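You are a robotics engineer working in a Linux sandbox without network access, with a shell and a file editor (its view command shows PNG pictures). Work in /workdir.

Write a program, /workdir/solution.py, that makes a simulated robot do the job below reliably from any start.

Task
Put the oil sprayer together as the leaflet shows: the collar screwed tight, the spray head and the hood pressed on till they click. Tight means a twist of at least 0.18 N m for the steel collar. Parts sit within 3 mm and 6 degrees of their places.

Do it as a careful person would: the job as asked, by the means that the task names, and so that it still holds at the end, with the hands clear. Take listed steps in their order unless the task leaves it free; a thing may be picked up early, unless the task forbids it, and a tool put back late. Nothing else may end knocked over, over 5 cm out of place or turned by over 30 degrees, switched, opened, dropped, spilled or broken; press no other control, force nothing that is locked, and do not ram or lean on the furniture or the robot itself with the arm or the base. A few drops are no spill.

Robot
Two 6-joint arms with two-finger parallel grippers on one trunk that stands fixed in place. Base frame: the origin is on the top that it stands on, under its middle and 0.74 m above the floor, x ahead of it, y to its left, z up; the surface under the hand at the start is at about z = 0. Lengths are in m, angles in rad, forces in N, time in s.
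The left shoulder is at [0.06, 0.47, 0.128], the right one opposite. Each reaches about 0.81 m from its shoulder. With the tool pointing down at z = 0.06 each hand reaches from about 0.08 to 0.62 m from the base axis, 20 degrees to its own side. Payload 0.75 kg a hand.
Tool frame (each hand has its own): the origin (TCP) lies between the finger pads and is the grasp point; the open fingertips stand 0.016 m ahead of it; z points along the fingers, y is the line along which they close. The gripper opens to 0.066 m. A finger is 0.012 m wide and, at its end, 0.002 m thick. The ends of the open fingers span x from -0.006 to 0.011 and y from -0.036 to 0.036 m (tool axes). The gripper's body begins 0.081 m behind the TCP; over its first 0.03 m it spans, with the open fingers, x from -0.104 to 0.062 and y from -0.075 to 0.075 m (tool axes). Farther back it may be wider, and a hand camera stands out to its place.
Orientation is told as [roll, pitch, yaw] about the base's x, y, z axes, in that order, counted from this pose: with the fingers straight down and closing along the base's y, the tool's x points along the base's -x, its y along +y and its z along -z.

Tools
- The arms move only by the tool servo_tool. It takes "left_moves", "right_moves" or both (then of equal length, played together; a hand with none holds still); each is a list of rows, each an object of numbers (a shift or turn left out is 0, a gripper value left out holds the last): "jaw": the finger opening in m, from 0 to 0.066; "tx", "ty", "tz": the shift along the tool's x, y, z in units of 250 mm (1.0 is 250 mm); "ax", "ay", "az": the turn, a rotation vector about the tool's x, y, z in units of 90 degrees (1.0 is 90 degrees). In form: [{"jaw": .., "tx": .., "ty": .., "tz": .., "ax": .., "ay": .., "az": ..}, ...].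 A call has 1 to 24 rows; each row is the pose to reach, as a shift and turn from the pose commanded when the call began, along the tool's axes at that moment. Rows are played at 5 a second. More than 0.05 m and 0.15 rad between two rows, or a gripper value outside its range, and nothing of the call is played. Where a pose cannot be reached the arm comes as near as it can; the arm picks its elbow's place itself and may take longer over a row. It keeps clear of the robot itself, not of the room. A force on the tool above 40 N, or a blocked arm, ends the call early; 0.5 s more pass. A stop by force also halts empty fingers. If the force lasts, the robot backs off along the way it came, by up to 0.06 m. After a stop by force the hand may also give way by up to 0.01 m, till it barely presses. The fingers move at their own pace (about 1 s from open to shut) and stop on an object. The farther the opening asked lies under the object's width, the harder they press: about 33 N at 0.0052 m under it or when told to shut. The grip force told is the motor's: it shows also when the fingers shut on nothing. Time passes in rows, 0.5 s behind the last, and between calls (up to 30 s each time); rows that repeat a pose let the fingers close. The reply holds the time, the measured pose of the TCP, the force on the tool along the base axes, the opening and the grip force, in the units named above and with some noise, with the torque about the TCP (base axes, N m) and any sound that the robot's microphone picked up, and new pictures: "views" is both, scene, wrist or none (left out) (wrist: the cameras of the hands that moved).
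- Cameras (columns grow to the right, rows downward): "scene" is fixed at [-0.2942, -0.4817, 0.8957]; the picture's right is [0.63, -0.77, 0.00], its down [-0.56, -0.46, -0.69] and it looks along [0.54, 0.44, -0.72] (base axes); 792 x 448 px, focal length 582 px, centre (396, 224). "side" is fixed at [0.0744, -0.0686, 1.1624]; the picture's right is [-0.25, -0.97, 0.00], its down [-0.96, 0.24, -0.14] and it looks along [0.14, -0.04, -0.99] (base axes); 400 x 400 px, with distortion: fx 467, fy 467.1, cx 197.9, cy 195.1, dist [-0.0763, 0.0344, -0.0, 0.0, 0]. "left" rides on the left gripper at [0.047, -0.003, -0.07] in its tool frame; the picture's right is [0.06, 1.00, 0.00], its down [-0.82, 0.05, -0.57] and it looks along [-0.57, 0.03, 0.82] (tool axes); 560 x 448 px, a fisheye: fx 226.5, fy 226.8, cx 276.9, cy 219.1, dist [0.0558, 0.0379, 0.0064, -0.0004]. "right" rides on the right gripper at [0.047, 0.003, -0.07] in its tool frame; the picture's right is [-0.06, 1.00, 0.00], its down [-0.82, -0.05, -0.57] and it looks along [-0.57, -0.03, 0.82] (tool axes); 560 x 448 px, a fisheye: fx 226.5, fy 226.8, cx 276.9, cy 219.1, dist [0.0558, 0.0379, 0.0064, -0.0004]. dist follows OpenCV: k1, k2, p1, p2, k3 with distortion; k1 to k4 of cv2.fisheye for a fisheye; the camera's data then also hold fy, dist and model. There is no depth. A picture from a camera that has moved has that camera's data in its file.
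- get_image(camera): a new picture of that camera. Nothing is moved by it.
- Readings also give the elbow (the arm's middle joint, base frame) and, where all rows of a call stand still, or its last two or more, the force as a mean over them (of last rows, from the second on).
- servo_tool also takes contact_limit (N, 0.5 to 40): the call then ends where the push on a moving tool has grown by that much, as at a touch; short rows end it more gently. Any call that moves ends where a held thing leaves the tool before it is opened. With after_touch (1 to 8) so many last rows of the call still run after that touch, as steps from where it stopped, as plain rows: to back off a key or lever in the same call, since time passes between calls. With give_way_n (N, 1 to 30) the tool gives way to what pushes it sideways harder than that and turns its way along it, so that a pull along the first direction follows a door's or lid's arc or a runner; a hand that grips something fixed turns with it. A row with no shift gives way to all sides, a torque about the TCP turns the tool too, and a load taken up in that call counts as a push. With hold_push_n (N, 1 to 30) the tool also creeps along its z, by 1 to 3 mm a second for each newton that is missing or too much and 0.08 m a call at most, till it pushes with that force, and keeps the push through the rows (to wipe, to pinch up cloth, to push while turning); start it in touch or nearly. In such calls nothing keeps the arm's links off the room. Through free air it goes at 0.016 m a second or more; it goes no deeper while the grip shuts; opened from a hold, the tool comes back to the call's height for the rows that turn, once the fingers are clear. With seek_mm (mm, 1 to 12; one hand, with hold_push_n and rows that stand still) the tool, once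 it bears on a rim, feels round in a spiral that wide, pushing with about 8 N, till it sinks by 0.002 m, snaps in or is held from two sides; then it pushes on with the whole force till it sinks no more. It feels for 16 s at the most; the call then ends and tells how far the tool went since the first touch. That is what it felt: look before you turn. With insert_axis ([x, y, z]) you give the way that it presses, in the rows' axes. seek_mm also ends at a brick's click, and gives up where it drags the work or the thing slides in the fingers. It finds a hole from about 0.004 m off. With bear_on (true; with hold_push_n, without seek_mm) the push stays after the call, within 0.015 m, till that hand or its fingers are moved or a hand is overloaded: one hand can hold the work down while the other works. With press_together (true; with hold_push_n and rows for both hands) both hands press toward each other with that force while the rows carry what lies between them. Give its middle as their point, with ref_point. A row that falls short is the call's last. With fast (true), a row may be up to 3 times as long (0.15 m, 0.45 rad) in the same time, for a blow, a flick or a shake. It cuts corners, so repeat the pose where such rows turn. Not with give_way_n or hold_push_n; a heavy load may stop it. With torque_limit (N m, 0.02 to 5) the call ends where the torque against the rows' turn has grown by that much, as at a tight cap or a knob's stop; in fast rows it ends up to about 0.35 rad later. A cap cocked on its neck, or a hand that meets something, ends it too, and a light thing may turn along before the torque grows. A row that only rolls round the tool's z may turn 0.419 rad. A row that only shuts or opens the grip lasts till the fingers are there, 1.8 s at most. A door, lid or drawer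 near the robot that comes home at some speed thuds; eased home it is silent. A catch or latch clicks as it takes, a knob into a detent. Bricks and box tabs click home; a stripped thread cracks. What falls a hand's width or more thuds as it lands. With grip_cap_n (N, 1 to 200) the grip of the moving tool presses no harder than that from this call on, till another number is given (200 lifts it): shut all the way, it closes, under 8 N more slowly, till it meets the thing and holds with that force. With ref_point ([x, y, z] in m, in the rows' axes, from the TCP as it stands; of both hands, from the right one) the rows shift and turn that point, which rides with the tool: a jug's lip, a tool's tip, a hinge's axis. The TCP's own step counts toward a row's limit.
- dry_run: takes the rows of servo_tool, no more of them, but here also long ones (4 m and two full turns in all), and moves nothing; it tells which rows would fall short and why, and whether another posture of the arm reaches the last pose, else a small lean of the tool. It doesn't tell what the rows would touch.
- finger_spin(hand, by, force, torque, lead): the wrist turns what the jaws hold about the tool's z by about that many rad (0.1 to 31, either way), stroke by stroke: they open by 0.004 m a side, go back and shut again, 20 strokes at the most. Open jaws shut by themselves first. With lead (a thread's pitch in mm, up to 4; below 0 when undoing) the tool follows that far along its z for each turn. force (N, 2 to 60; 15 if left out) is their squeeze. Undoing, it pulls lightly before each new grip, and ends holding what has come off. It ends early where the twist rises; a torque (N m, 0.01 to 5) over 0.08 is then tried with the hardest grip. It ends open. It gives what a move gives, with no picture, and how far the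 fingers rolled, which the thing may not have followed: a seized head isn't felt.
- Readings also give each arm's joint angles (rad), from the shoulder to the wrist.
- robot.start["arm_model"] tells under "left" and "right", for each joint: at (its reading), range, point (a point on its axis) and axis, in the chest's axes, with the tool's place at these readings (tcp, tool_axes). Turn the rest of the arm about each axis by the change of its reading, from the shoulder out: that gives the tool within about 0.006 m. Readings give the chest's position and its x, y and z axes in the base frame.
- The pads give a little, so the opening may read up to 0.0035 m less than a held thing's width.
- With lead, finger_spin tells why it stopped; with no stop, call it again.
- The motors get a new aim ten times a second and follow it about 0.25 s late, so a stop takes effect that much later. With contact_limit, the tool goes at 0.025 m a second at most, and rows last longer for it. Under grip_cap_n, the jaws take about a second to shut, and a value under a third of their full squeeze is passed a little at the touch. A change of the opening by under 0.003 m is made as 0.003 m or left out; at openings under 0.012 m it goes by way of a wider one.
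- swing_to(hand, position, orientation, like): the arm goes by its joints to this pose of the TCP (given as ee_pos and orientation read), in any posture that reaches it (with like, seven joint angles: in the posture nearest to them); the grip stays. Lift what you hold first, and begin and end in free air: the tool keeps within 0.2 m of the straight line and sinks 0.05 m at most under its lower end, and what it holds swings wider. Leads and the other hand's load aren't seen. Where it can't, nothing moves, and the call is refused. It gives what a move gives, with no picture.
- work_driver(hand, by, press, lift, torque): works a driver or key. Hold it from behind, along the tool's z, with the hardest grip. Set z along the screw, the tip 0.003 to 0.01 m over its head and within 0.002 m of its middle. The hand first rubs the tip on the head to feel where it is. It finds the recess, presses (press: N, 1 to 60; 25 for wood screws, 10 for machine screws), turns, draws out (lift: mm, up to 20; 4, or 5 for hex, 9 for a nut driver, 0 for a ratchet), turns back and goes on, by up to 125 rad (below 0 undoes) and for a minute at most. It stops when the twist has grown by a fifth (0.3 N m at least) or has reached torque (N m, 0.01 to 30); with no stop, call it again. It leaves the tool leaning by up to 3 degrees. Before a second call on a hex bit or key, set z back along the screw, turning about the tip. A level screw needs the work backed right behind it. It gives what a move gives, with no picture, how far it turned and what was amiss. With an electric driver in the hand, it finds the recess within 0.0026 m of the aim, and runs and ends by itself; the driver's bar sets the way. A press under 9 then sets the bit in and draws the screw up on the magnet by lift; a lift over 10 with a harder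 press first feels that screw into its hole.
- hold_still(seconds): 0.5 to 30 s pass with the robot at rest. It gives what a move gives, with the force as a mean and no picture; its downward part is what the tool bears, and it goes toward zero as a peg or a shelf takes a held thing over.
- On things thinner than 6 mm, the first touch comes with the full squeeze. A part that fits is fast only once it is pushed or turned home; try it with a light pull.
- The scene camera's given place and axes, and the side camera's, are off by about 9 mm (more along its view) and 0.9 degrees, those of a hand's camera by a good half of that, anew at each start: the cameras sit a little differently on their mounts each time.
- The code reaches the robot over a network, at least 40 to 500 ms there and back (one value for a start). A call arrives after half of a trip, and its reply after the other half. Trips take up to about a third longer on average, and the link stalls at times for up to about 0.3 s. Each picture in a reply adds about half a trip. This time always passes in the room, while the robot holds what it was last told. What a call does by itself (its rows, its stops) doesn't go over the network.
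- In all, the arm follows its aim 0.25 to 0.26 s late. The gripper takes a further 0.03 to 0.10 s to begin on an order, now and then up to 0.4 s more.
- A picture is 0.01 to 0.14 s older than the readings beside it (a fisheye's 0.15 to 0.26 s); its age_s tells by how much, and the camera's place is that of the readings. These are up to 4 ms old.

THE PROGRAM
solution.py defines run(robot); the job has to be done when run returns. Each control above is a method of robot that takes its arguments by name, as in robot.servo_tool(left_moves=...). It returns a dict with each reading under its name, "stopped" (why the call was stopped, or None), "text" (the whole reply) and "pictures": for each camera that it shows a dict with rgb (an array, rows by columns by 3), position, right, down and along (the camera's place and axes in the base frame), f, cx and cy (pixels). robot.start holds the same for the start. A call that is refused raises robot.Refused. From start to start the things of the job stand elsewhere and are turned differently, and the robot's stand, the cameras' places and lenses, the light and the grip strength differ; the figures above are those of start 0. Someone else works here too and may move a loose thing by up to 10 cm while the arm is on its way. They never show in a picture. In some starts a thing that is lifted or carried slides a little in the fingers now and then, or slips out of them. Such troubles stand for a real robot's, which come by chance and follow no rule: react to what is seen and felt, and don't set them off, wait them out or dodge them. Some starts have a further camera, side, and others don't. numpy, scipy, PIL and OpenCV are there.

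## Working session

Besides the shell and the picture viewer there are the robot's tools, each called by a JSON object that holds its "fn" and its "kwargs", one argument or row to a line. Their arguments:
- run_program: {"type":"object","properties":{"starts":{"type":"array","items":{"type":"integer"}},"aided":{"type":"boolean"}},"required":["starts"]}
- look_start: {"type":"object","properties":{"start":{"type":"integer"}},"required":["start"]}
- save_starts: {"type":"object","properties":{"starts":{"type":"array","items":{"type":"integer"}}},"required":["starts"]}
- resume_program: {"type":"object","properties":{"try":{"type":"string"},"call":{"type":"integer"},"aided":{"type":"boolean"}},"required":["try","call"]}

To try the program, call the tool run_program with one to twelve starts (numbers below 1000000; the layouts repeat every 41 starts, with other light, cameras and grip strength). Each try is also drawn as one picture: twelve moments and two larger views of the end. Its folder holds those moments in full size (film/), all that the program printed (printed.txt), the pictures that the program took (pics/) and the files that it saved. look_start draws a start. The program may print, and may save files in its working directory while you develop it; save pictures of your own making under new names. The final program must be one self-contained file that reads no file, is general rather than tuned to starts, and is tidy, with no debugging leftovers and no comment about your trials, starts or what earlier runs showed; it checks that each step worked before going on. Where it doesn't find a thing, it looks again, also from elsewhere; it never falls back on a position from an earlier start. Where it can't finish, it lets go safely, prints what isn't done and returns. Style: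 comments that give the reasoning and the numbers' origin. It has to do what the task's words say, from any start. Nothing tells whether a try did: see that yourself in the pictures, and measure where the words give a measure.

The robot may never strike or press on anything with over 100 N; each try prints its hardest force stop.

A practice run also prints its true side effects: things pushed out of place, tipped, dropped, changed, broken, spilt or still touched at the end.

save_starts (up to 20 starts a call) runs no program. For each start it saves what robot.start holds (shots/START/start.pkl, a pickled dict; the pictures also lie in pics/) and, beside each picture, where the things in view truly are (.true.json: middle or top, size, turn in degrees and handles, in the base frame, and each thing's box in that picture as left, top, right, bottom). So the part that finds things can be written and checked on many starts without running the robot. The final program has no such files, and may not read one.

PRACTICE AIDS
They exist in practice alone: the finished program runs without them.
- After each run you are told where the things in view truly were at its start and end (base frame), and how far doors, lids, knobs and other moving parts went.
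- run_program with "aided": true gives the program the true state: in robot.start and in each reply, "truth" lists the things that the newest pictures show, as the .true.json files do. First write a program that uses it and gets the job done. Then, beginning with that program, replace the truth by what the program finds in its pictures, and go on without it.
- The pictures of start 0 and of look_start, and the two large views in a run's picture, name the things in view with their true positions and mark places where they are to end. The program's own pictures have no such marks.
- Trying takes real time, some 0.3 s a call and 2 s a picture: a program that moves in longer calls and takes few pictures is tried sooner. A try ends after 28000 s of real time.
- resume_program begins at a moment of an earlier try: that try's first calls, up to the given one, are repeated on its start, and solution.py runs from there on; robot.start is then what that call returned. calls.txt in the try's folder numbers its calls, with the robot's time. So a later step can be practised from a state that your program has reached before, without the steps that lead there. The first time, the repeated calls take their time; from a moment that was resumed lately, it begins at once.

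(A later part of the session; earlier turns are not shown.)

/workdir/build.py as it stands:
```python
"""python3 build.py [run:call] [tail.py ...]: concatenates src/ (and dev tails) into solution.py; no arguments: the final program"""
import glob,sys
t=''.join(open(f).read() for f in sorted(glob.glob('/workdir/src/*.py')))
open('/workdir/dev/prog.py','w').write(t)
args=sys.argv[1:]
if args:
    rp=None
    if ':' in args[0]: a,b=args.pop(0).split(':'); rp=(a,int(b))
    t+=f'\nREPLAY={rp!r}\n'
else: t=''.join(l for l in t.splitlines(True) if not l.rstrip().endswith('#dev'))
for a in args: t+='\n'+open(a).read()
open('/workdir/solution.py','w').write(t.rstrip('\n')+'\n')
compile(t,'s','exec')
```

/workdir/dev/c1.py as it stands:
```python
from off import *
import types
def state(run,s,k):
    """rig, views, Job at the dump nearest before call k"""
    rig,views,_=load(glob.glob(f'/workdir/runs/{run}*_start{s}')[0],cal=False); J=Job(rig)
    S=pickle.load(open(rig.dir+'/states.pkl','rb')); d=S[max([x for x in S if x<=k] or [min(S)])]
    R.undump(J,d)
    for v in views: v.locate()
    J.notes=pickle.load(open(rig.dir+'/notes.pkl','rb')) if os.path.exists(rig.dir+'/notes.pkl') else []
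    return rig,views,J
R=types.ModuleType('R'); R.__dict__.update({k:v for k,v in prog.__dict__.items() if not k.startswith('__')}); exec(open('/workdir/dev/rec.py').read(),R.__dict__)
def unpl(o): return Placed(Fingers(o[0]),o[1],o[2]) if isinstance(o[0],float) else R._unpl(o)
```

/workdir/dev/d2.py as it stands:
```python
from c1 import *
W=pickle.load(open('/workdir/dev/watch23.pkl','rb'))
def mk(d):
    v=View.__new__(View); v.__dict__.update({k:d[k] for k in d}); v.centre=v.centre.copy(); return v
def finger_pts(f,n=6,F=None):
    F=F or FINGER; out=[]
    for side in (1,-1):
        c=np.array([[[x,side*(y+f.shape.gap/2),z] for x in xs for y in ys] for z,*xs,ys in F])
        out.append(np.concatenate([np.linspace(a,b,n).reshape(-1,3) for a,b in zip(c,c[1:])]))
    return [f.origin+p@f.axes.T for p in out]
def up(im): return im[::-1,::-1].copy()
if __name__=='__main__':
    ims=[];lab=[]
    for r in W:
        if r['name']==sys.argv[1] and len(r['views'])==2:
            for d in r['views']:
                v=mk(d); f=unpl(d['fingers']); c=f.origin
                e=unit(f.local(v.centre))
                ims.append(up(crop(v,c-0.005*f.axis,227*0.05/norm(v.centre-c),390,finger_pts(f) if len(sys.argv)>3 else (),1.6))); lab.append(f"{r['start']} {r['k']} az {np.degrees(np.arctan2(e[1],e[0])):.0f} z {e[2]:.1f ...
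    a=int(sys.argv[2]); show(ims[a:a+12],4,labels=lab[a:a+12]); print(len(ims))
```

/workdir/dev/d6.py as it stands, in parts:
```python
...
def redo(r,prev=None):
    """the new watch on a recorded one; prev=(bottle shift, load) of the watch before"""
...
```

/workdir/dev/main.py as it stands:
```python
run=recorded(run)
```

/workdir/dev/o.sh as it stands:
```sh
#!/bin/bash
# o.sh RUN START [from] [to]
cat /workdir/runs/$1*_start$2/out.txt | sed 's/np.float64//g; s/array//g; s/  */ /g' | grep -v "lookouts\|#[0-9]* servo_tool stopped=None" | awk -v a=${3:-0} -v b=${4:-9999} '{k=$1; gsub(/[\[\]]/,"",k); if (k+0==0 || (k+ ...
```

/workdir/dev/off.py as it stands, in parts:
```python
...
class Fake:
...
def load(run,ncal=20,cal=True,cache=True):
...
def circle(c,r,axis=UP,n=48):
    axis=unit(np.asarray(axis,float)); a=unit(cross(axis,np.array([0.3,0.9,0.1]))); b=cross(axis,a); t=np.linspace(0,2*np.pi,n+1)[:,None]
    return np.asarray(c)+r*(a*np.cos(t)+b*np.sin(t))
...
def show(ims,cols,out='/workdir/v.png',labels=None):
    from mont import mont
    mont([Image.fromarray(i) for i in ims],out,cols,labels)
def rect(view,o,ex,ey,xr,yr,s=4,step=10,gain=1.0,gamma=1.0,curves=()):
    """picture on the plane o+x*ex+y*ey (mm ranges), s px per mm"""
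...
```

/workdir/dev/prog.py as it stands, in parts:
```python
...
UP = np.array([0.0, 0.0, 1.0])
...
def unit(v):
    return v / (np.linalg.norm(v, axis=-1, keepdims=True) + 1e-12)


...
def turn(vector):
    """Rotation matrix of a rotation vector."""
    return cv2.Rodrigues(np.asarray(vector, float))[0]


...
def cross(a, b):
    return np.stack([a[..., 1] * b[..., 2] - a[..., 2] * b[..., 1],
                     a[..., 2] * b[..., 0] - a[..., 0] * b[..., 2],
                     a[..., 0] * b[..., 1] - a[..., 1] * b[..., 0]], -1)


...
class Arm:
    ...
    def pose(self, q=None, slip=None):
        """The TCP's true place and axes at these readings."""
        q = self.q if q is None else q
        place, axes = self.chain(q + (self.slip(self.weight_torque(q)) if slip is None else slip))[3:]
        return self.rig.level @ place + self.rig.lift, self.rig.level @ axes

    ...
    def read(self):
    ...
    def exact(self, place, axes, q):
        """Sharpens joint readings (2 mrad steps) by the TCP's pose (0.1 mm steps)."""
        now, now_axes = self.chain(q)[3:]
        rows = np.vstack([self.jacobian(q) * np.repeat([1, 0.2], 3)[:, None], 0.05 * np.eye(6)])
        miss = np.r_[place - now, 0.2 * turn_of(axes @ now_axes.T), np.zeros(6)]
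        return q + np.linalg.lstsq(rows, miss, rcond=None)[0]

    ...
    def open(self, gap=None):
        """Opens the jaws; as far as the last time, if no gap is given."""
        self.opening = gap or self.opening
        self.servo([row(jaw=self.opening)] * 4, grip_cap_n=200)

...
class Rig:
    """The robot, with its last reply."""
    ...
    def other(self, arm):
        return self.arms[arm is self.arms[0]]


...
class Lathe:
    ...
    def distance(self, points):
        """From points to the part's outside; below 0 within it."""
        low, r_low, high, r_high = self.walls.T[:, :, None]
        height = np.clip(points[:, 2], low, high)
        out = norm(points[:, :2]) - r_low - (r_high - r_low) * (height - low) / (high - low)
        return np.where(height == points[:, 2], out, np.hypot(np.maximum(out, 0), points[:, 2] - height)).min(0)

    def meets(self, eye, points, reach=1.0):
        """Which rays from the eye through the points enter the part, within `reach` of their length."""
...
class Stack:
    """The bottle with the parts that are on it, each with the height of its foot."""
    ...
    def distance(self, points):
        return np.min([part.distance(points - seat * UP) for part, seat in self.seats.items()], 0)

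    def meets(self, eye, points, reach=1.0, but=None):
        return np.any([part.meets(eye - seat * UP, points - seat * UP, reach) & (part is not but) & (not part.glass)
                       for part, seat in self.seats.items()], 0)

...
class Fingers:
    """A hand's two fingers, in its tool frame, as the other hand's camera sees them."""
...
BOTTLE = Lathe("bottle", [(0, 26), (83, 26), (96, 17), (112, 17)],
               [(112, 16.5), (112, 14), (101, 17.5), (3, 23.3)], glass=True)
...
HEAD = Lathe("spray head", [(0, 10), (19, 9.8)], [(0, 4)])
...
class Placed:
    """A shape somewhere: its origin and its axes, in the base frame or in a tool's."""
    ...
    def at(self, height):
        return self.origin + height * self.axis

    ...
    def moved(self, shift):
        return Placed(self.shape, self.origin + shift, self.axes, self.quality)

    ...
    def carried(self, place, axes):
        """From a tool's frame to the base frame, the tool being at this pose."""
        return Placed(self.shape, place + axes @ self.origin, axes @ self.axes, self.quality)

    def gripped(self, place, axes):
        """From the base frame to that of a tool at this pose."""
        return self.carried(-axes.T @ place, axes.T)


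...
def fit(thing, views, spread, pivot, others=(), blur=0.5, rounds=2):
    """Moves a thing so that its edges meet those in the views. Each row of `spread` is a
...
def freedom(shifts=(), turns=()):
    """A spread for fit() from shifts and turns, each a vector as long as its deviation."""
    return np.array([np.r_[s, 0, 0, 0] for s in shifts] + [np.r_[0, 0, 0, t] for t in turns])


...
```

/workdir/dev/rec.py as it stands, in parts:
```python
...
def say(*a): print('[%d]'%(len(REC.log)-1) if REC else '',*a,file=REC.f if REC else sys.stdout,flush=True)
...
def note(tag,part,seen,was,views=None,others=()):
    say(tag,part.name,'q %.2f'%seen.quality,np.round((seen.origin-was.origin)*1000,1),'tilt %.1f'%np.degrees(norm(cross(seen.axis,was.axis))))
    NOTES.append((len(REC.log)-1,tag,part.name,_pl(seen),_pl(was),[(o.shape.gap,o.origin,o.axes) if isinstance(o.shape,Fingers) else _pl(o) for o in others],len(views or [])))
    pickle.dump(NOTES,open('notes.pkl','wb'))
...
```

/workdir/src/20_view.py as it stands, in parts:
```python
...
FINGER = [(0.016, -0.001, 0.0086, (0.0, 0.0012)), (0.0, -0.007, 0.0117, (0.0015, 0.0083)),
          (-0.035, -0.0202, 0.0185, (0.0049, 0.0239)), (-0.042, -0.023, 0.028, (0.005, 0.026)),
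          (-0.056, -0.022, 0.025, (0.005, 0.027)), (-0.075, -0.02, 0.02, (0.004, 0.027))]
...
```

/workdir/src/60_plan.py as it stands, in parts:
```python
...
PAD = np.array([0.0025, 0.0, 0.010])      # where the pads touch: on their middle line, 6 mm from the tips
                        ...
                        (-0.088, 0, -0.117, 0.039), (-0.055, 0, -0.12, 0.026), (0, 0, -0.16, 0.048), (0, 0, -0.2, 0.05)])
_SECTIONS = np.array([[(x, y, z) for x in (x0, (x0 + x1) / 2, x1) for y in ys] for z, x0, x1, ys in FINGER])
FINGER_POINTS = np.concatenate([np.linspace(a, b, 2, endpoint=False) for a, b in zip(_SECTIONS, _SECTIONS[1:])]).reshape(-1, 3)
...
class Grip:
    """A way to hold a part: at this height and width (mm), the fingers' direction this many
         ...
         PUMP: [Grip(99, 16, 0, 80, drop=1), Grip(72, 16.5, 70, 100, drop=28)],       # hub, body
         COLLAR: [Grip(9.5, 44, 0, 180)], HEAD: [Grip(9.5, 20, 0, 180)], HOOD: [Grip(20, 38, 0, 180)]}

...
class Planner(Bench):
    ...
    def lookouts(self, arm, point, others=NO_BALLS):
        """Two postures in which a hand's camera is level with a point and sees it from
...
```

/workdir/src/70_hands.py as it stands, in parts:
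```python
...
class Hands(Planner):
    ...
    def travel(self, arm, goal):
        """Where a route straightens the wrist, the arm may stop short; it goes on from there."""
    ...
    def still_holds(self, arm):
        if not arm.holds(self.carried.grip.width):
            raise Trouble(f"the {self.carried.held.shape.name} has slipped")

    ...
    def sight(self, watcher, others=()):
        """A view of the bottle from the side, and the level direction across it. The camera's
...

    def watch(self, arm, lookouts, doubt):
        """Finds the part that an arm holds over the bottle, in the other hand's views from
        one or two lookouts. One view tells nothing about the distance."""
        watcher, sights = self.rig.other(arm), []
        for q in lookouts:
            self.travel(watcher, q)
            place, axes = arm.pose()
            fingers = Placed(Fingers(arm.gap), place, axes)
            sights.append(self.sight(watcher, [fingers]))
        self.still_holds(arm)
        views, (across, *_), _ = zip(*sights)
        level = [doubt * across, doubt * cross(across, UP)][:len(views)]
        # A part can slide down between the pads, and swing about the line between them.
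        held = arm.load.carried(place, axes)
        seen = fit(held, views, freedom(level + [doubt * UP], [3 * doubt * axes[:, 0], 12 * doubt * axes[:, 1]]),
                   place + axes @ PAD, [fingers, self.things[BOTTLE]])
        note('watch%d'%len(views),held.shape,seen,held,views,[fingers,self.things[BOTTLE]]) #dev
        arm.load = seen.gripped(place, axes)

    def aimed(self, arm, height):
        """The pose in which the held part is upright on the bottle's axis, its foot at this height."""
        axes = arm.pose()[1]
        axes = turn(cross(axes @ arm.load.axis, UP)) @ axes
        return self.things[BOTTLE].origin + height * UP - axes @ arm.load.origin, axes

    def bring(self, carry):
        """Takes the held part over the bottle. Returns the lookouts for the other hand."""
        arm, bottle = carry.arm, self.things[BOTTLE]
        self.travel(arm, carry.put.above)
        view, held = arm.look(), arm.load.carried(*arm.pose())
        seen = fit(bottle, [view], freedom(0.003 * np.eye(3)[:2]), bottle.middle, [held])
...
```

```bash
cd /workdir/dev; cat > d10.py <<'E'
from c1 import *
s=int(sys.argv[1]); lo,hi=int(sys.argv[2]),int(sys.argv[3])
log=pickle.load(open(f'/workdir/runs/023_start{s}/log.pkl','rb')); rig=Rig(Fake(log[0][2]))
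cmd=[a.as_read for a in rig.arms]
for k,(n,kw,r) in enumerate(log[1:],1):
    q0=[a.q for a in rig.arms]
    rig.reply=r
    for a in rig.arms: a.read()
    for i,a in enumerate(rig.arms):
        mv=kw.get(a.name+'_moves')
        if not mv: continue
        last=mv[-1]; sh=np.array([last[c] for c in('tx','ty','tz')])*0.25; sw=np.array([last[c] for c in('ax','ay','az')])*np.pi/2
        p0,R0=cmd[i]; cmd[i]=(p0+R0@sh,R0@turn(sw))
        qg=a.exact(*cmd[i],a.q)
        if lo<=k<=hi and i==int(sys.argv[4]): print(k,i,len(mv),'dq',np.round((a.q-q0[i])*1000).astype(int),'m-c',np.round((a.q-qg)*1000,1),np.round((a.as_read[0]-cmd[i][0])*1000,1))
E
python3 d10.py 109 1 160 1 | sed 's/  */ /g'
```

```text
3 1 4 dq [0 0 0 0 0 0] m-c [-0.1 0.1 0.7 0.1 -0.6 -0.1] [ 0. 0. -0.3]
4 1 13 dq [-538 -624 664 11 -53 -881] m-c [-16.5 -1.9 7.1 7.1 -5.5 -9.9] [ 0.5 -2.1 -1.8]
27 1 7 dq [ 496 148 -17 -13 -116 828] m-c [-2.3 -6. 6.6 1.4 -3.9 -6.2] [-0.6 -1.1 -0.7]
28 1 1 dq [ 0 0 0 0 0 -2] m-c [-1.8 -5.8 6.2 1.3 -3.7 -7.6] [-0.6 -1. -0.6]
29 1 12 dq [-118 216 49 584 -400 405] m-c [-0.9 -1.4 3.3 -1.9 1.9 -3.5] [-0.6 -1.2 -0.9]
30 1 1 dq [0 0 0 0 0 0] m-c [-1.1 -1.3 2.9 -1.9 2.2 -3.5] [-0.5 -1.2 -0.8]
31 1 8 dq [-119 180 -172 27 317 -604] m-c [-1.2 2.5 3.5 -0.6 1.5 0. ] [-0.4 -0.9 -1.7]
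32 1 1 dq [ 0 0 -1 0 0 0] m-c [-1.2 2.7 2.9 -0.5 1.7 0.2] [-0.3 -0.8 -1.6]
33 1 11 dq [ 591 535 -922 -752 234 443] m-c [-2.8 9. 1.5 -2.3 -0.5 -4.8] [ 1.9 -0.2 -4.8]
34 1 1 dq [0 0 0 0 0 0] m-c [-2.5 9. 1.5 -2.4 -0.6 -4.6] [ 1.8 -0.1 -4.8]
35 1 10 dq [-174 -7 82 274 255 -713] m-c [ 3.3 7.7 1. -4.2 -4.2 3.6] [-0. 1.3 -4. ]
36 1 1 dq [0 0 0 0 0 0] m-c [ 3.2 7.4 1.3 -4.2 -4.1 3.5] [-0. 1.2 -3.9]
37 1 12 dq [ -360 -1218 1326 18 -969 -640] m-c [-3. -6.2 3.6 1.6 0.2 -4.4] [-0.6 -1.2 0. ]
38 1 1 dq [-1 0 1 1 0 0] m-c [-3.5 -6.2 4.2 2.7 0. -3.8] [-0.7 -1.2 -0.2]
39 1 15 dq [ 526 1269 -1364 -385 1044 -203] m-c [ 1. 8.1 -0.9 -1.7 0.3 2.4] [ 0.1 0.7 -3.1]
40 1 1 dq [ 0 0 -1 0 1 0] m-c [ 1. 8. -1.3 -1.7 0.8 2.3] [ 0.1 0.7 -2.9]
41 1 9 dq [ 89 -220 126 229 -363 -340] m-c [ 4.2 10.7 -3.6 -8.1 2.8 6. ] [ 0.1 1.4 -3.7]
42 1 1 dq [0 0 0 0 0 0] m-c [ 4.2 10.6 -3.5 -8.1 2.8 6. ] [ 0.1 1.4 -3.7]
43 1 10 dq [ 63 484 -617 -514 187 -710] m-c [ 0.6 10.8 -2. -4.4 1.9 -2. ] [ 0.6 0.8 -4.7]
44 1 1 dq [ 0 0 2 -1 -2 3] m-c [ 0.7 11.6 -2. -5.2 1.2 0. ] [ 0.7 1. -5. ]
45 1 17 dq [ -444 -1258 1745 352 -1106 -766] m-c [ 0.2 -2.2 1.3 2.4 2.4 1.7] [-0.9 -0.4 -0.1]
46 1 1 dq [0 0 0 0 0 0] m-c [ 0.4 -2.4 1.4 2.4 2.5 1.8] [-1. -0.4 -0.1]
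47 1 24 dq [-422 -94 -189 138 719 1809] m-c [-6. -3.6 5.2 5.8 -3.5 -5.7] [-0.5 -0.6 -0.9]
48 1 8 dq [-105 -25 -54 33 202 505] m-c [-5.6 -4.5 8. 6.6 -6.6 -6. ] [-0.6 -0.1 -1.7]
49 1 4 dq [ 2 1 -6 -1 4 1] m-c [-4. -4.1 2.7 5.7 -3. -5.7] [-0.5 0.1 -0.1]
50 1 24 dq [ 702 1114 -988 -15 -238 -39] m-c [-1.4 7.5 3.6 -2.9 3.7 -0.4] [ 0.6 -1.6 -5.3]
51 1 1 dq [ 0 0 -1 0 1 0] m-c [-1.3 7.5 3. -2.9 4. -0.3] [ 0.6 -1.5 -5.1]
52 1 5 dq [ 5 -7 109 3 -128 -1] m-c [-0.6 11.8 -0.8 -4.1 0.7 -1.4] [ 1.1 -0.3 -6.1]
53 1 1 dq [ 0 0 -1 0 0 0] m-c [-0.5 11.9 -1.3 -4.1 0.9 -1.3] [ 1.1 -0.2 -6. ]
54 1 4 dq [ 1 -1 43 1 -40 1] m-c [ 0.8 11.8 -2.9 -4.4 2.1 -2.9] [ 0.6 0.1 -5.4]
55 1 4 dq [ 0 -1 -1 2 2 0] m-c [ 1.3 11. -3.5 -2.6 3.3 -2.9] [-0. 0.3 -4.8]
56 1 4 dq [ 0 1 -48 -2 59 5] m-c [ 2.9 18.5 1.6 -2.7 3. -0.4] [ -1.2 0. -10.5]
57 1 6 dq [ 98 -110 169 -20 -77 103] m-c [ 1.2 20.1 -0.5 -3. -2.2 0.3] [ 0.4 1. -10.1]
58 1 3 dq [ 1 0 25 0 -22 -1] m-c [ 0.7 16.7 -2.1 -5.5 -0.3 0.9] [ 1. 0.5 -7.8]
59 1 6 dq [ 0 5 27 5 -32 1] m-c [ 0.4 11.9 -3.7 -3.4 2.3 2.1] [ 0.6 0.4 -4.9]
60 1 4 dq [ 1 -1 2 -1 -1 -1] m-c [ 0.9 10.7 -1.8 -4.2 2.2 1.1] [ 0.3 -0. -4.9]
61 1 7 dq [ -1 -17 -134 0 153 -1] m-c [ 0.5 7.1 3.7 -3.7 -0.4 2.2] [ 0.3 -0.5 -4.9]
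62 1 1 dq [ 0 0 -1 0 0 0] m-c [ 0.6 7.4 3. -3.7 -0.4 2.3] [ 0.3 -0.3 -4.8]
63 1 4 dq [ 0 -1 1 -1 -2 1] m-c [ 1.1 6.9 3.6 -4.7 -1.8 2.9] [ 0.3 -0.2 -4.7]
64 1 12 dq [-379 130 -121 34 -169 -127] m-c [ 1.2 11.1 2.9 3.5 1.8 -0.9] [-1.3 0.6 -7.5]
65 1 1 dq [ 0 -1 1 0 -2 -1] m-c [ 1. 10.6 3.5 3.8 0.3 -2. ] [-1.2 0.6 -7.4]
66 1 5 dq [ 1 11 90 -16 -110 11] m-c [-0.6 16.7 -1.9 1.2 -0.2 1. ] [ 0.5 0.3 -8.8]
67 1 1 dq [0 0 0 0 0 0] m-c [-0.6 16.6 -2.1 1.2 -0. 1. ] [ 0.5 0.3 -8.7]
68 1 4 dq [ 2 -1 43 1 -42 -3] m-c [-0.7 14.2 -2.4 -0.9 4.1 1.5] [ 0.2 -0.6 -7.5]
69 1 3 dq [ 1 0 3 3 -8 1] m-c [-0.1 12.4 -0.4 -0.4 0.8 2.6] [-0.1 -0.2 -7. ]
70 1 4 dq [-1 -1 1 6 -2 -3] m-c [-0.7 11.9 0.2 5.2 -0.3 0.6] [-0.5 0.2 -6.9]
71 1 7 dq [ 2 -17 -134 -14 161 3] m-c [ 0.2 10.9 3.8 -0.7 1.9 2.3] [-0.5 -0.5 -7.7]
72 1 18 dq [ 386 -258 162 -47 89 128] m-c [ 4.2 8.4 2.9 -5.8 2. 4.5] [-0.9 0.5 -5.3]
73 1 1 dq [ 0 0 -2 0 3 0] m-c [ 3.9 8.4 1.3 -5.7 4.1 4.1] [-0.8 0.4 -4.8]
81 1 4 dq [-5 18 0 19 8 -9] m-c [ 3.6 12.3 -1.5 -4.2 2.1 1.5] [-0.5 1.5 -5.8]
82 1 3 dq [-1 0 0 2 0 -1] m-c [ 2.8 13. 1.6 -0.3 -0.6 0.4] [-0.8 1.6 -7.1]
83 1 3 dq [-1 1 -6 -6 9 0] m-c [ 1.7 13.1 1.3 -3.9 4. 0.3] [ 0.1 0.4 -7.3]
84 1 3 dq [ 0 0 -1 2 -8 0] m-c [ 1.8 12.8 0.3 -7. 1. 0.9] [ 0.9 0.9 -6.6]
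85 1 3 dq [1 1 0 4 2 0] m-c [ 2.8 12.7 0.2 -6.1 -0.9 0.9] [ 0.4 1.5 -6.4]
86 1 3 dq [0 0 0 0 2 0] m-c [ 3. 12.7 0. -3.6 -0.9 1.2] [-0.2 1.7 -6.4]
88 1 7 dq [ 0 -10 62 -1 -65 0] m-c [ 2.5 14.5 -1.3 -1.8 -4.4 0.4] [ 0. 2.6 -6.7]
89 1 12 dq [ 1 10 174 -8 -177 13] m-c [ 3. 10.8 -2.2 -3.9 3.9 5.7] [-0.7 0.6 -4.8]
90 1 6 dq [ 0 14 23 0 -43 -1] m-c [ 2.6 14. -3.6 -4. 0.7 3.6] [-0.2 1.3 -5.8]
91 1 4 dq [ 1 0 -1 -1 6 1] m-c [ 3.2 13.8 -3.7 -4.6 5.5 4.2] [-0.7 0.6 -5.9]
92 1 10 dq [ -3 -24 -270 6 295 -11] m-c [ 1.2 9.3 1.2 -3.8 3.3 1.9] [ 0.2 0.1 -5.3]
96 1 4 dq [ 0 0 -1 0 0 0] m-c [ 1.7 9.8 -5.1 -4. 4.8 2.1] [ 0.4 1.1 -3.3]
97 1 24 dq [-351 -177 746 748 -617 1160] m-c [ 2.2 8.9 -4.1 1.4 0.3 -5.2] [-0.1 1.6 -2.5]
98 1 11 dq [-123 -75 278 244 -228 463] m-c [ 4.7 5. -0.1 0.6 -2.3 2.5] [-1.2 1.2 -1.9]
99 1 1 dq [ 0 -1 0 0 -1 2] m-c [ 4.9 4.6 0.3 0.9 -3.3 3.8] [-1.2 1.2 -1.8]
100 1 5 dq [ -8 87 26 184 -42 -226] m-c [ 1.8 1.6 1. 3. -0.3 0.5] [-0.9 0.4 -0.9]
101 1 1 dq [0 0 0 0 0 0] m-c [ 1.8 1.7 0.6 2.9 -0.2 0.6] [-0.8 0.5 -0.8]
102 1 4 dq [ 1 45 10 101 -19 -119] m-c [ 0.3 3.6 -1.1 -3. 1.8 -1.5] [-0.4 0.1 -1.2]
103 1 4 dq [ 0 0 0 0 -1 3] m-c [-0. 3.6 -1. -2. 0.6 0.4] [-0.1 -0. -1.2]
104 1 7 dq [ 1 -126 -46 -299 79 345] m-c [0.6 3.4 1.3 1.5 0.1 1.7] [-0.7 -0.1 -1.8]
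105 1 24 dq [ -315 -572 -204 -847 1101 -1567] m-c [-4.5 -6.2 4.1 8.3 0.5 -3.9] [-1.7 -0. 0.2]
106 1 24 dq [ 735 542 -364 -212 -716 -1] m-c [ 1.1 6.2 1.4 -5.5 0.8 5.9] [ 0.4 0.2 -3.5]
107 1 5 dq [ 80 51 -41 1 -88 0] m-c [ 1.6 11.6 -3.2 -4.7 0.6 0.2] [ 0.6 1.8 -4.5]
108 1 1 dq [ 1 0 0 -4 1 5] m-c [ 2.1 11.8 -3.5 -7.7 1.1 3.8] [ 0.7 1.8 -4.5]
116 1 4 dq [ -5 -5 31 10 -36 -2] m-c [ 3.7 12.5 -2.5 -5.3 1.4 1.7] [-0.4 2.1 -5.3]
118 1 6 dq [ 0 -1 37 -9 -42 11] m-c [ 2.7 11.1 -3.3 -6.1 2.6 4.1] [ 0.1 1.6 -4.4]
119 1 14 dq [ 3 54 166 -44 -214 54] m-c [ 1.9 7.6 -0.2 -5. 5.6 2.2] [-0.5 -0.3 -4.3]
120 1 6 dq [ -2 14 16 -4 -32 5] m-c [ 0.7 5.9 -0.5 -2. 6.9 -0.6] [-0.3 -0.7 -3.6]
121 1 4 dq [-1 -1 1 -7 -2 1] m-c [-0.5 5.4 -0.2 -7. 5.4 -1.5] [ 0.8 -1. -3.2]
122 1 11 dq [ 0 -74 -230 65 304 -69] m-c [ 1.1 5.8 4.5 -6.7 -0.4 2.7] [ 0.3 -0.2 -4.7]
126 1 4 dq [ 0 -1 1 1 -1 0] m-c [ 4.1 3.9 2.1 -9.4 1.5 4.2] [-0.8 0.2 -2.9]
127 1 15 dq [ -333 715 -698 288 655 -1448] m-c [ 2.3 20.9 -5.5 -0.6 0.7 3.1] [-0.7 1. -9.9]
128 1 1 dq [ 0 -1 5 -2 -4 0] m-c [ 2.2 21.3 -2.8 -2.3 -1.4 2.8] [ -0.6 0.5 -11. ]
129 1 5 dq [ 0 -11 94 -4 -103 -17] m-c [ 2. 14.4 -4.7 -2.3 0.8 4.2] [-0.5 0.5 -6.6]
130 1 1 dq [0 0 0 0 0 0] m-c [ 1.9 13.9 -4.5 -2.2 1.1 4.1] [-0.5 0.4 -6.4]
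131 1 4 dq [ 1 20 30 2 -41 -8] m-c [ 1.7 12.9 -0.5 -1.9 0.1 4.5] [-1.1 -0.4 -7. ]
132 1 3 dq [ 0 0 0 -1 -1 -2] m-c [ 1.5 12.4 -0.3 -2.4 2.6 3.8] [-1.3 -0.9 -6.8]
133 1 4 dq [ 0 0 -2 -1 -1 0] m-c [ 1.3 12.6 -1.7 -3. 1.8 4. ] [-0.8 -0.6 -6.5]
134 1 7 dq [ 0 -35 -101 -1 138 22] m-c [ 1.6 14.3 -1.2 0.1 1. 1.4] [-1. 0.2 -7.5]
135 1 18 dq [ 310 -322 189 -198 6 1380] m-c [ 3.7 9.6 -5.3 -4.8 5. 0.9] [-0.5 1.1 -3.2]
136 1 1 dq [ 0 0 -3 0 3 0] m-c [ 3.6 9.1 -7. -4.8 7.1 0.6] [-0.5 1. -2.4]
143 1 5 dq [ 0 -24 91 7 -97 3] m-c [ 2.6 20. -8.6 -5.8 2.7 1.9] [ 0.8 2.4 -7.3]
144 1 3 dq [ -1 -14 13 2 -3 -2] m-c [ 2. 17. -1.9 -3.5 1.3 0.2] [ 0.1 1.2 -8. ]
145 1 3 dq [ 0 0 -3 0 1 0] m-c [ 2.4 16.5 -3.2 -2.5 7.5 -0.6] [-0.6 0.5 -7.4]
146 1 3 dq [ 0 0 2 -1 -16 1] m-c [ 2.3 17.3 -3.2 -1.8 -1.6 -0.7] [ 0.1 2.2 -7.6]
147 1 3 dq [ 0 0 0 0 10 0] m-c [ 2.5 17.2 -3.2 -2.1 -0.6 -0.6] [-0. 2.1 -7.6]
149 1 6 dq [ 0 7 27 0 -19 0] m-c [ 2.2 16.7 -0.6 -3. 6.5 -1. ] [-0.6 -0.1 -8.4]
150 1 6 dq [ 0 6 55 0 -81 6] m-c [ 1.9 14.8 -3.5 -3.2 1.1 3.6] [ 0.1 1.2 -6.4]
151 1 7 dq [ 0 5 28 -2 -23 2] m-c [ 2.1 12.6 -3.8 -4.6 2.9 5. ] [ 0. 0.7 -5.2]
152 1 4 dq [ 0 -1 1 0 -2 0] m-c [ 2.3 12. -3.2 -4.7 1.3 5.2] [ 0. 0.8 -5.1]
153 1 7 dq [ 0 -17 -142 4 158 -10] m-c [ 3.8 8.7 -0.9 -2.7 1.4 4. ] [-1.1 1. -4.1]
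155 1 24 dq [-839 -948 783 44 334 -91] m-c [-5.8 -3.7 4.7 6.7 -5.5 -4.2] [-0.1 -0. -0.8]
157 1 4 dq [0 0 0 0 0 0] m-c [-6. -4.1 4.3 6.6 -4.8 -4.4] [-0.2 -0.1 -0.6]
```

```bash
cd /workdir/dev; cat > d11.py <<'E'
from d6 import *
ims=[];lab=[];done=set()
for r in W:
    if r['name']=='collar' and len(r['views'])==2 and r['start'] not in done and r['start'] in map(int,sys.argv[1:]):
        done.add(r['start']); views,f,b,seen,shift,q=redo(r)
        for v in views:
            ac=cross(unit((b.origin-v.centre)*[1,1,0]),UP)
            im=rect(v,b.origin,ac,-UP,(-24,24),(-150,-88),s=8,step=0,gain=1.1)
            for part,seat in b.shape.seats.items():
                for h,rad in part.profile:
                    for sg in (1,-1): cv2.circle(im,(int((sg*rad*1000+24)*8),int((150-(h+seat)*1000)*8)),2,(255,0,0),-1)
            ims.append(im); lab.append(f"{r['start']} {v.k}")
show(ims,4,labels=lab)
E
python3 d11.py 107 114 108 109 106 110
```

```text
(no output)
```

View /workdir/v.png

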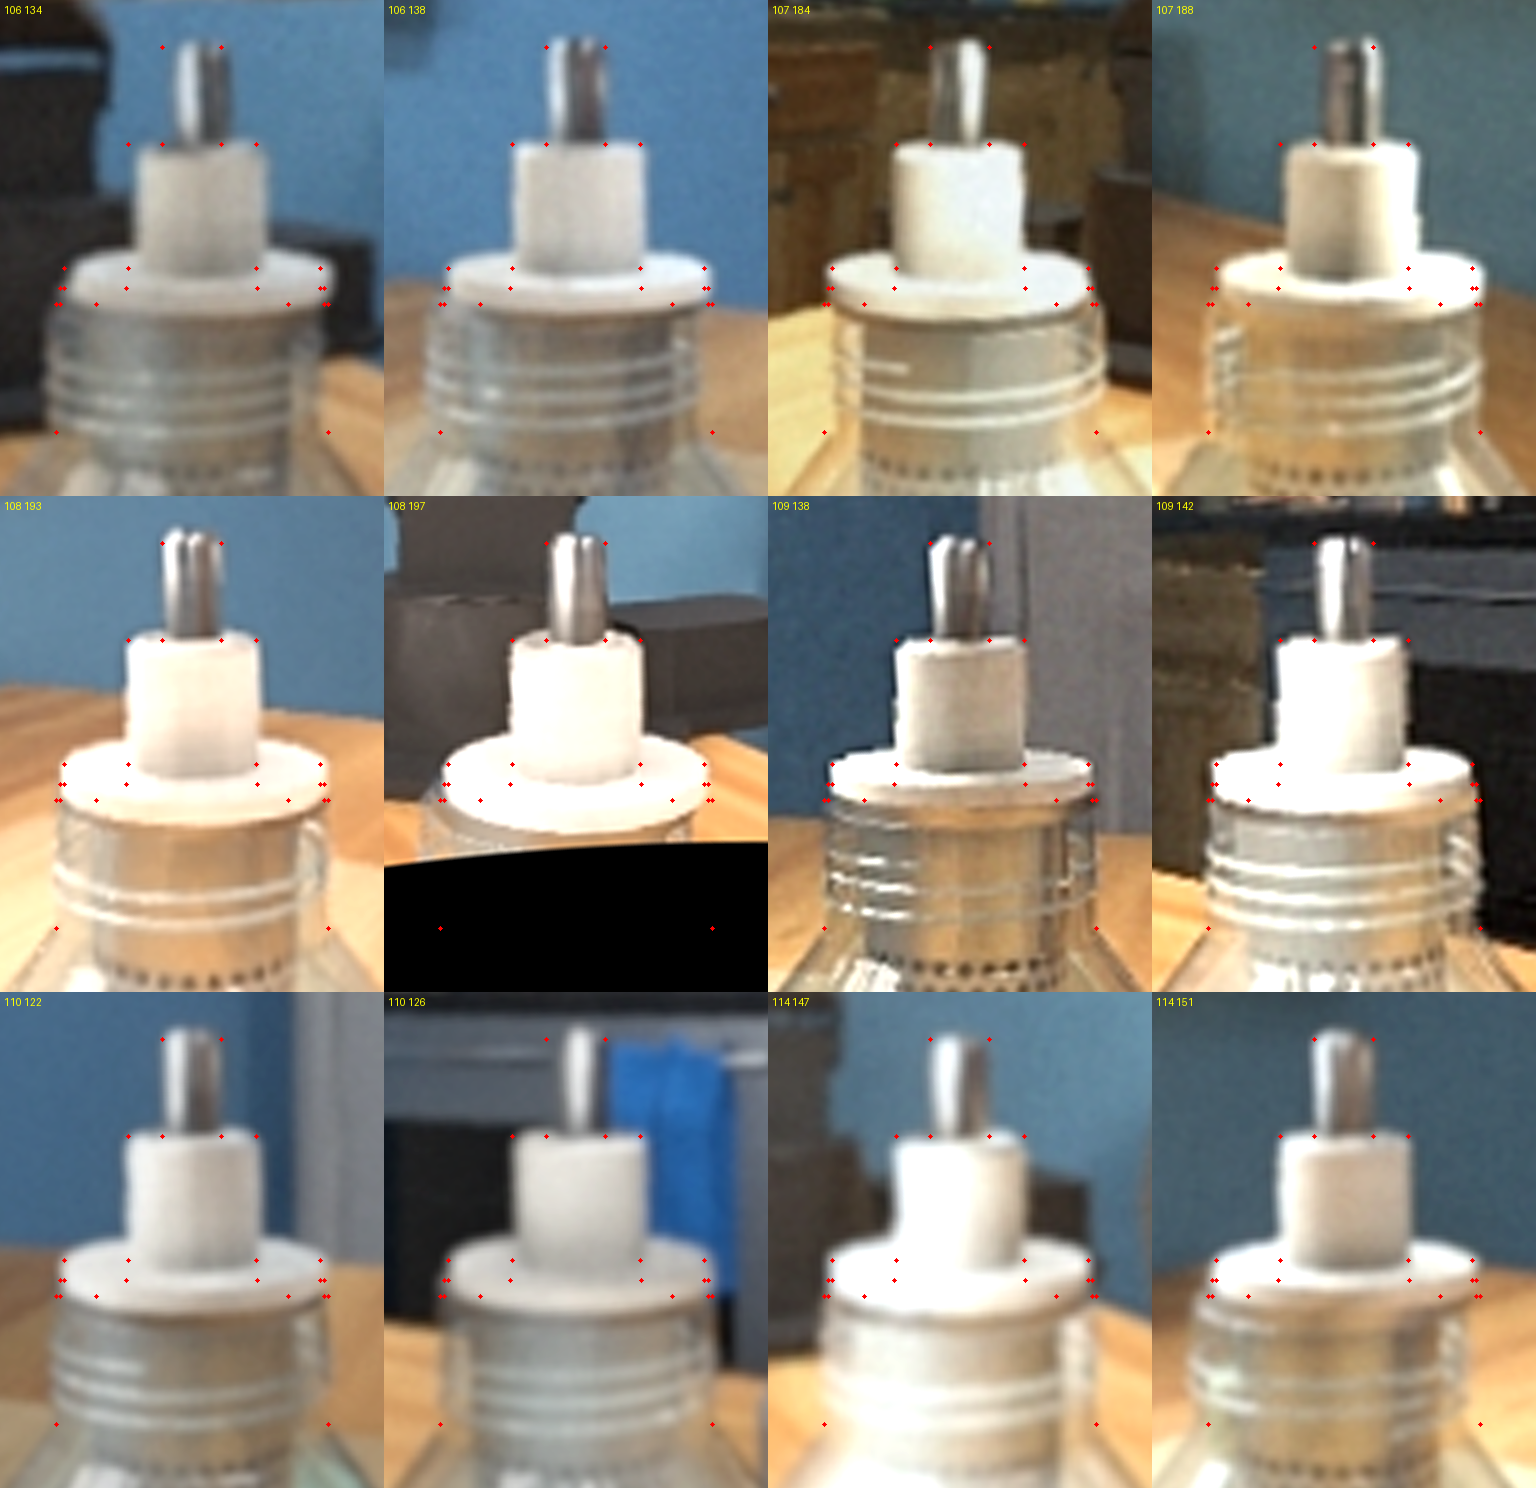

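```bash
cd /workdir && python3 - <<'E'
p='src/70_hands.py'; t=open(p).read()
old=t[t.index('    def watch(self'):t.index('    def aimed(self')]
new='''    def watch(self, arm, lookouts, doubt):
        """Finds the part that an arm holds over the bottle, in the other hand's views from
        one or two lookouts. One view tells nothing about the distance."""
        watcher, sights = self.rig.other(arm), []
        for q in lookouts:
            self.travel(watcher, q)
            place, axes = arm.pose()
            fingers = Placed(Fingers(arm.gap), place, axes)
            sights.append(self.sight(watcher, [fingers]))
        self.still_holds(arm)
        views, (across, *_), _ = zip(*sights)
        shifts = [doubt * across, doubt * cross(across, UP)][:len(views)] + [doubt * UP]
        held, pad = arm.load.carried(place, axes), place + axes @ PAD
        if held.shape.length < 0.05:
            # The fingers cover much of a short part, but their own edges are plain. They tell
            # by how much the two arms disagree; and the part is midway between them.
            miss = place - fit(fingers, views, freedom(shifts), pad, [held]).origin
            say('fingers',np.round(miss*1000,1)) #dev
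            self.things[BOTTLE] = self.things[BOTTLE].moved(miss)
            for view in views:
                view.centre = view.centre + miss
            shifts = doubt * (axes * [0.5, 0.12, 0.7]).T
        # A part can slide down between the pads, and swing about the line between them.
        seen = fit(held, views, freedom(shifts, [3 * doubt * axes[:, 0], 12 * doubt * axes[:, 1]]), pad,
                   [fingers, self.things[BOTTLE]])
        note('watch%d'%len(views),held.shape,seen,held,views,[fingers,self.things[BOTTLE]]) #dev
        arm.load = seen.gripped(place, axes)
        self.last_views=views #dev

'''
t=t.replace(old,new); open(p,'w').write(t)
p='src/60_plan.py'; t=open(p).read()
t=t.replace("COLLAR: [Grip(9.5, 44, 0, 180)], HEAD: [Grip(9.5, 20, 0, 180)]","COLLAR: [Grip(13.5, 44, 0, 180)], HEAD: [Grip(12.5, 20, 0, 180)]")
t=t.replace("_SECTIONS = np.array([[(x, y, z) for x in (x0, (x0 + x1) / 2, x1) for y in ys] for z, x0, x1, ys in FINGER])","_SECTIONS = np.array([[(x, y, z) for x in (x0, (x0 + x1) / 2, x1) for y in ys] for z, x0, x1, ys in FINGER])")
open(p,'w').write(t)
E
python3 -c "
import pickle
print(sorted(pickle.load(open('/workdir/runs/023_start107/states.pkl','rb'))))
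print(sorted(pickle.load(open('/workdir/runs/023_start106/states.pkl','rb'))))
print(sorted(pickle.load(open('/workdir/runs/023_start114/states.pkl','rb'))))"; head -5 runs/023_start107/calls.txt; dev/o.sh 023 106 115 125;  dev/o.sh 023 107 160 172; cat dev/t9.py
```

```text
[48, 63, 94, 124, 169, 234, 285, 313, 357, 391, 396, 437, 469]
[48, 62, 89, 119, 147, 201, 233, 267]
[48, 62, 97, 132, 171, 217, 257, 297, 341, 345, 389, 429, 469, 472, 513, 516, 561]
1 1.6 s servo_tool
2 6.2 s servo_tool
3 7.9 s servo_tool
4 11.2 s servo_tool
5 13.5 s servo_tool
[115] lower 0.038 [ 0. 0.2 37.5] [-0.6 0.3 -2.2]
[116] lower 0.028 [-1.6 -0.8 29.7] [ 6.4 -4.9 1.9]
[119] sight bottle q 0.12 [-1.1 1.2 3. ] tilt 0.0
[119] mount collar cost 1.8 right 0.0095 [ 0. 0. -1.]
[124] down collar q 0.24 [-1. 1.3 -1.7] tilt 0.0
[169] search hood merit 0.574 ('standing', ([ 0.3275, -0.1986, 0.0336]), 0.51)
[169] search spray head merit 0.411 ('standing', ([ 0.131 , -0.0878, 0.0224]), 0.36)
[169] search bottle merit 0.085 ('standing', ([ 0.247 , -0.0047, 0.086 ]), 0.14)
[169] search collar merit 0.173 ('standing', ([0.3484, 0.0737, 0.0278]), 0.22)
[169] bottle [((7.9), None), ((11.6), ([ 0.2118, -0.0082])), ((11.6), ([0.2506, 0.0024])), ((12.3), ([0.1818, 0.0218])), ((12.7), ([0.2906, 0.0024]))]
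[169] mount collar cost 2.1 left 0.0095 [-0.1736 0. -0.9848]

@recorded
def run(robot):
    J=Hands(Rig(robot)); restore(J); w,arm=J.rig.arms
    push(J,HEAD,arm,w,GRIPS[HEAD][0]); press(J,HOOD)
```

```bash
cd /workdir && python3 build.py dev/rec.py dev/main.py; cd dev; cat > d12.py <<'E'
from d6 import *
ims=[];lab=[];done=set()
for r in W:
    if r['name']=='collar' and len(r['views'])==2:
        views,f,b,seen,shift,q=redo(r)
        class Top(Stack):
            def outline(s,eye,step):
                p,a,i=Stack.outline(s,eye,step); k=p[:,2]>0.1135; return p[k],a[k],i[k]
        class Low(Stack):
            def outline(s,eye,step):
                p,a,i=BOTTLE.outline(eye,step); k=~s.meets(eye,p)&(p[:,2]>0.06); return p[k],a[k],i[k]
        sp=freedom(0.0012*np.eye(3)[:2])
        g=fit(Placed(Low(b.shape.seats),b.origin,b.axes),views,sp,b.at(0.112),[f]); p=fit(Placed(Top(b.shape.seats),b.origin,b.axes),views,sp,b.at(0.112),[f])
        print(r['start'],r['k'],'glass q %.2f'%g.quality,np.round((g.origin-b.origin)*1000,1),'pump q %.2f'%p.quality,np.round((p.origin-b.origin)*1000,1))
        if r['start'] in done or r['start'] not in map(int,sys.argv[1:]): continue
        done.add(r['start'])
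        for v in views:
            ac=cross(unit((b.origin-v.centre)*[1,1,0]),UP)
            im=rect(v,g.origin,ac,-UP,(-32,32),(-125,-40),s=6,step=0,gain=1.1)
            for h,rad in [(0.112,0.017),(0.104,0.017),(0.096,0.017),(0.083,0.026),(0.07,0.026),(0.06,0.026),(0.05,0.026)]:
                for sg in (1,-1): cv2.circle(im,(int((sg*rad*1000+32)*6),int((125-h*1000)*6)),2,(255,0,0),-1)
            ims.append(im); lab.append(f"{r['start']} {v.k}")
show(ims,4,labels=lab)
E
python3 d12.py 107 114 108 109 106 110
```

```text
106 138 glass q 0.09 [1.7 1.  0. ] pump q 0.27 [-0.7  0.5  0. ]
107 188 glass q 0.17 [0.3 1.2 0. ] pump q 0.26 [ 0.4 -1.1  0. ]
107 199 glass q 0.18 [-0.1  0.7  0. ] pump q 0.28 [ 0.2 -0.4  0. ]
107 215 glass q 0.16 [0.3 1.5 0. ] pump q 0.27 [ 0.4 -0.7  0. ]
107 228 glass q 0.17 [0.3 1.5 0. ] pump q 0.28 [ 0.  -0.6  0. ]
107 305 glass q 0.18 [0.5 1.1 0. ] pump q 0.21 [ 0.1 -0.6  0. ]
108 197 glass q 0.15 [ 1.7 -3.2  0. ] pump q 0.29 [-0.  0.  0.]
109 142 glass q 0.14 [-0. -0.  0.] pump q 0.26 [ 0. -0.  0.]
110 126 glass q 0.10 [0.2 0.4 0. ] pump q 0.25 [-0.  0.  0.]
111 198 glass q 0.10 [ 0.4 -0.7  0. ] pump q 0.26 [-0.  0.  0.]
112 149 glass q 0.12 [0. 0. 0.] pump q 0.19 [ 1.4 -0.2  0. ]
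114 151 glass q 0.09 [0.9 1.1 0. ] pump q 0.27 [ 0. -0.  0.]
114 162 glass q 0.10 [0.5 0.5 0. ] pump q 0.24 [ 0.  -0.6  0. ]
115 127 glass q 0.15 [0.5 1.8 0. ] pump q 0.25 [-0.3 -0.7  0. ]
116 256 glass q 0.15 [ 0.7 -0.1  0. ] pump q 0.19 [-0.6  0.4  0. ]
117 146 glass q 0.11 [ 0.2 -0.5  0. ] pump q 0.25 [-0.4  0.6  0. ]
```

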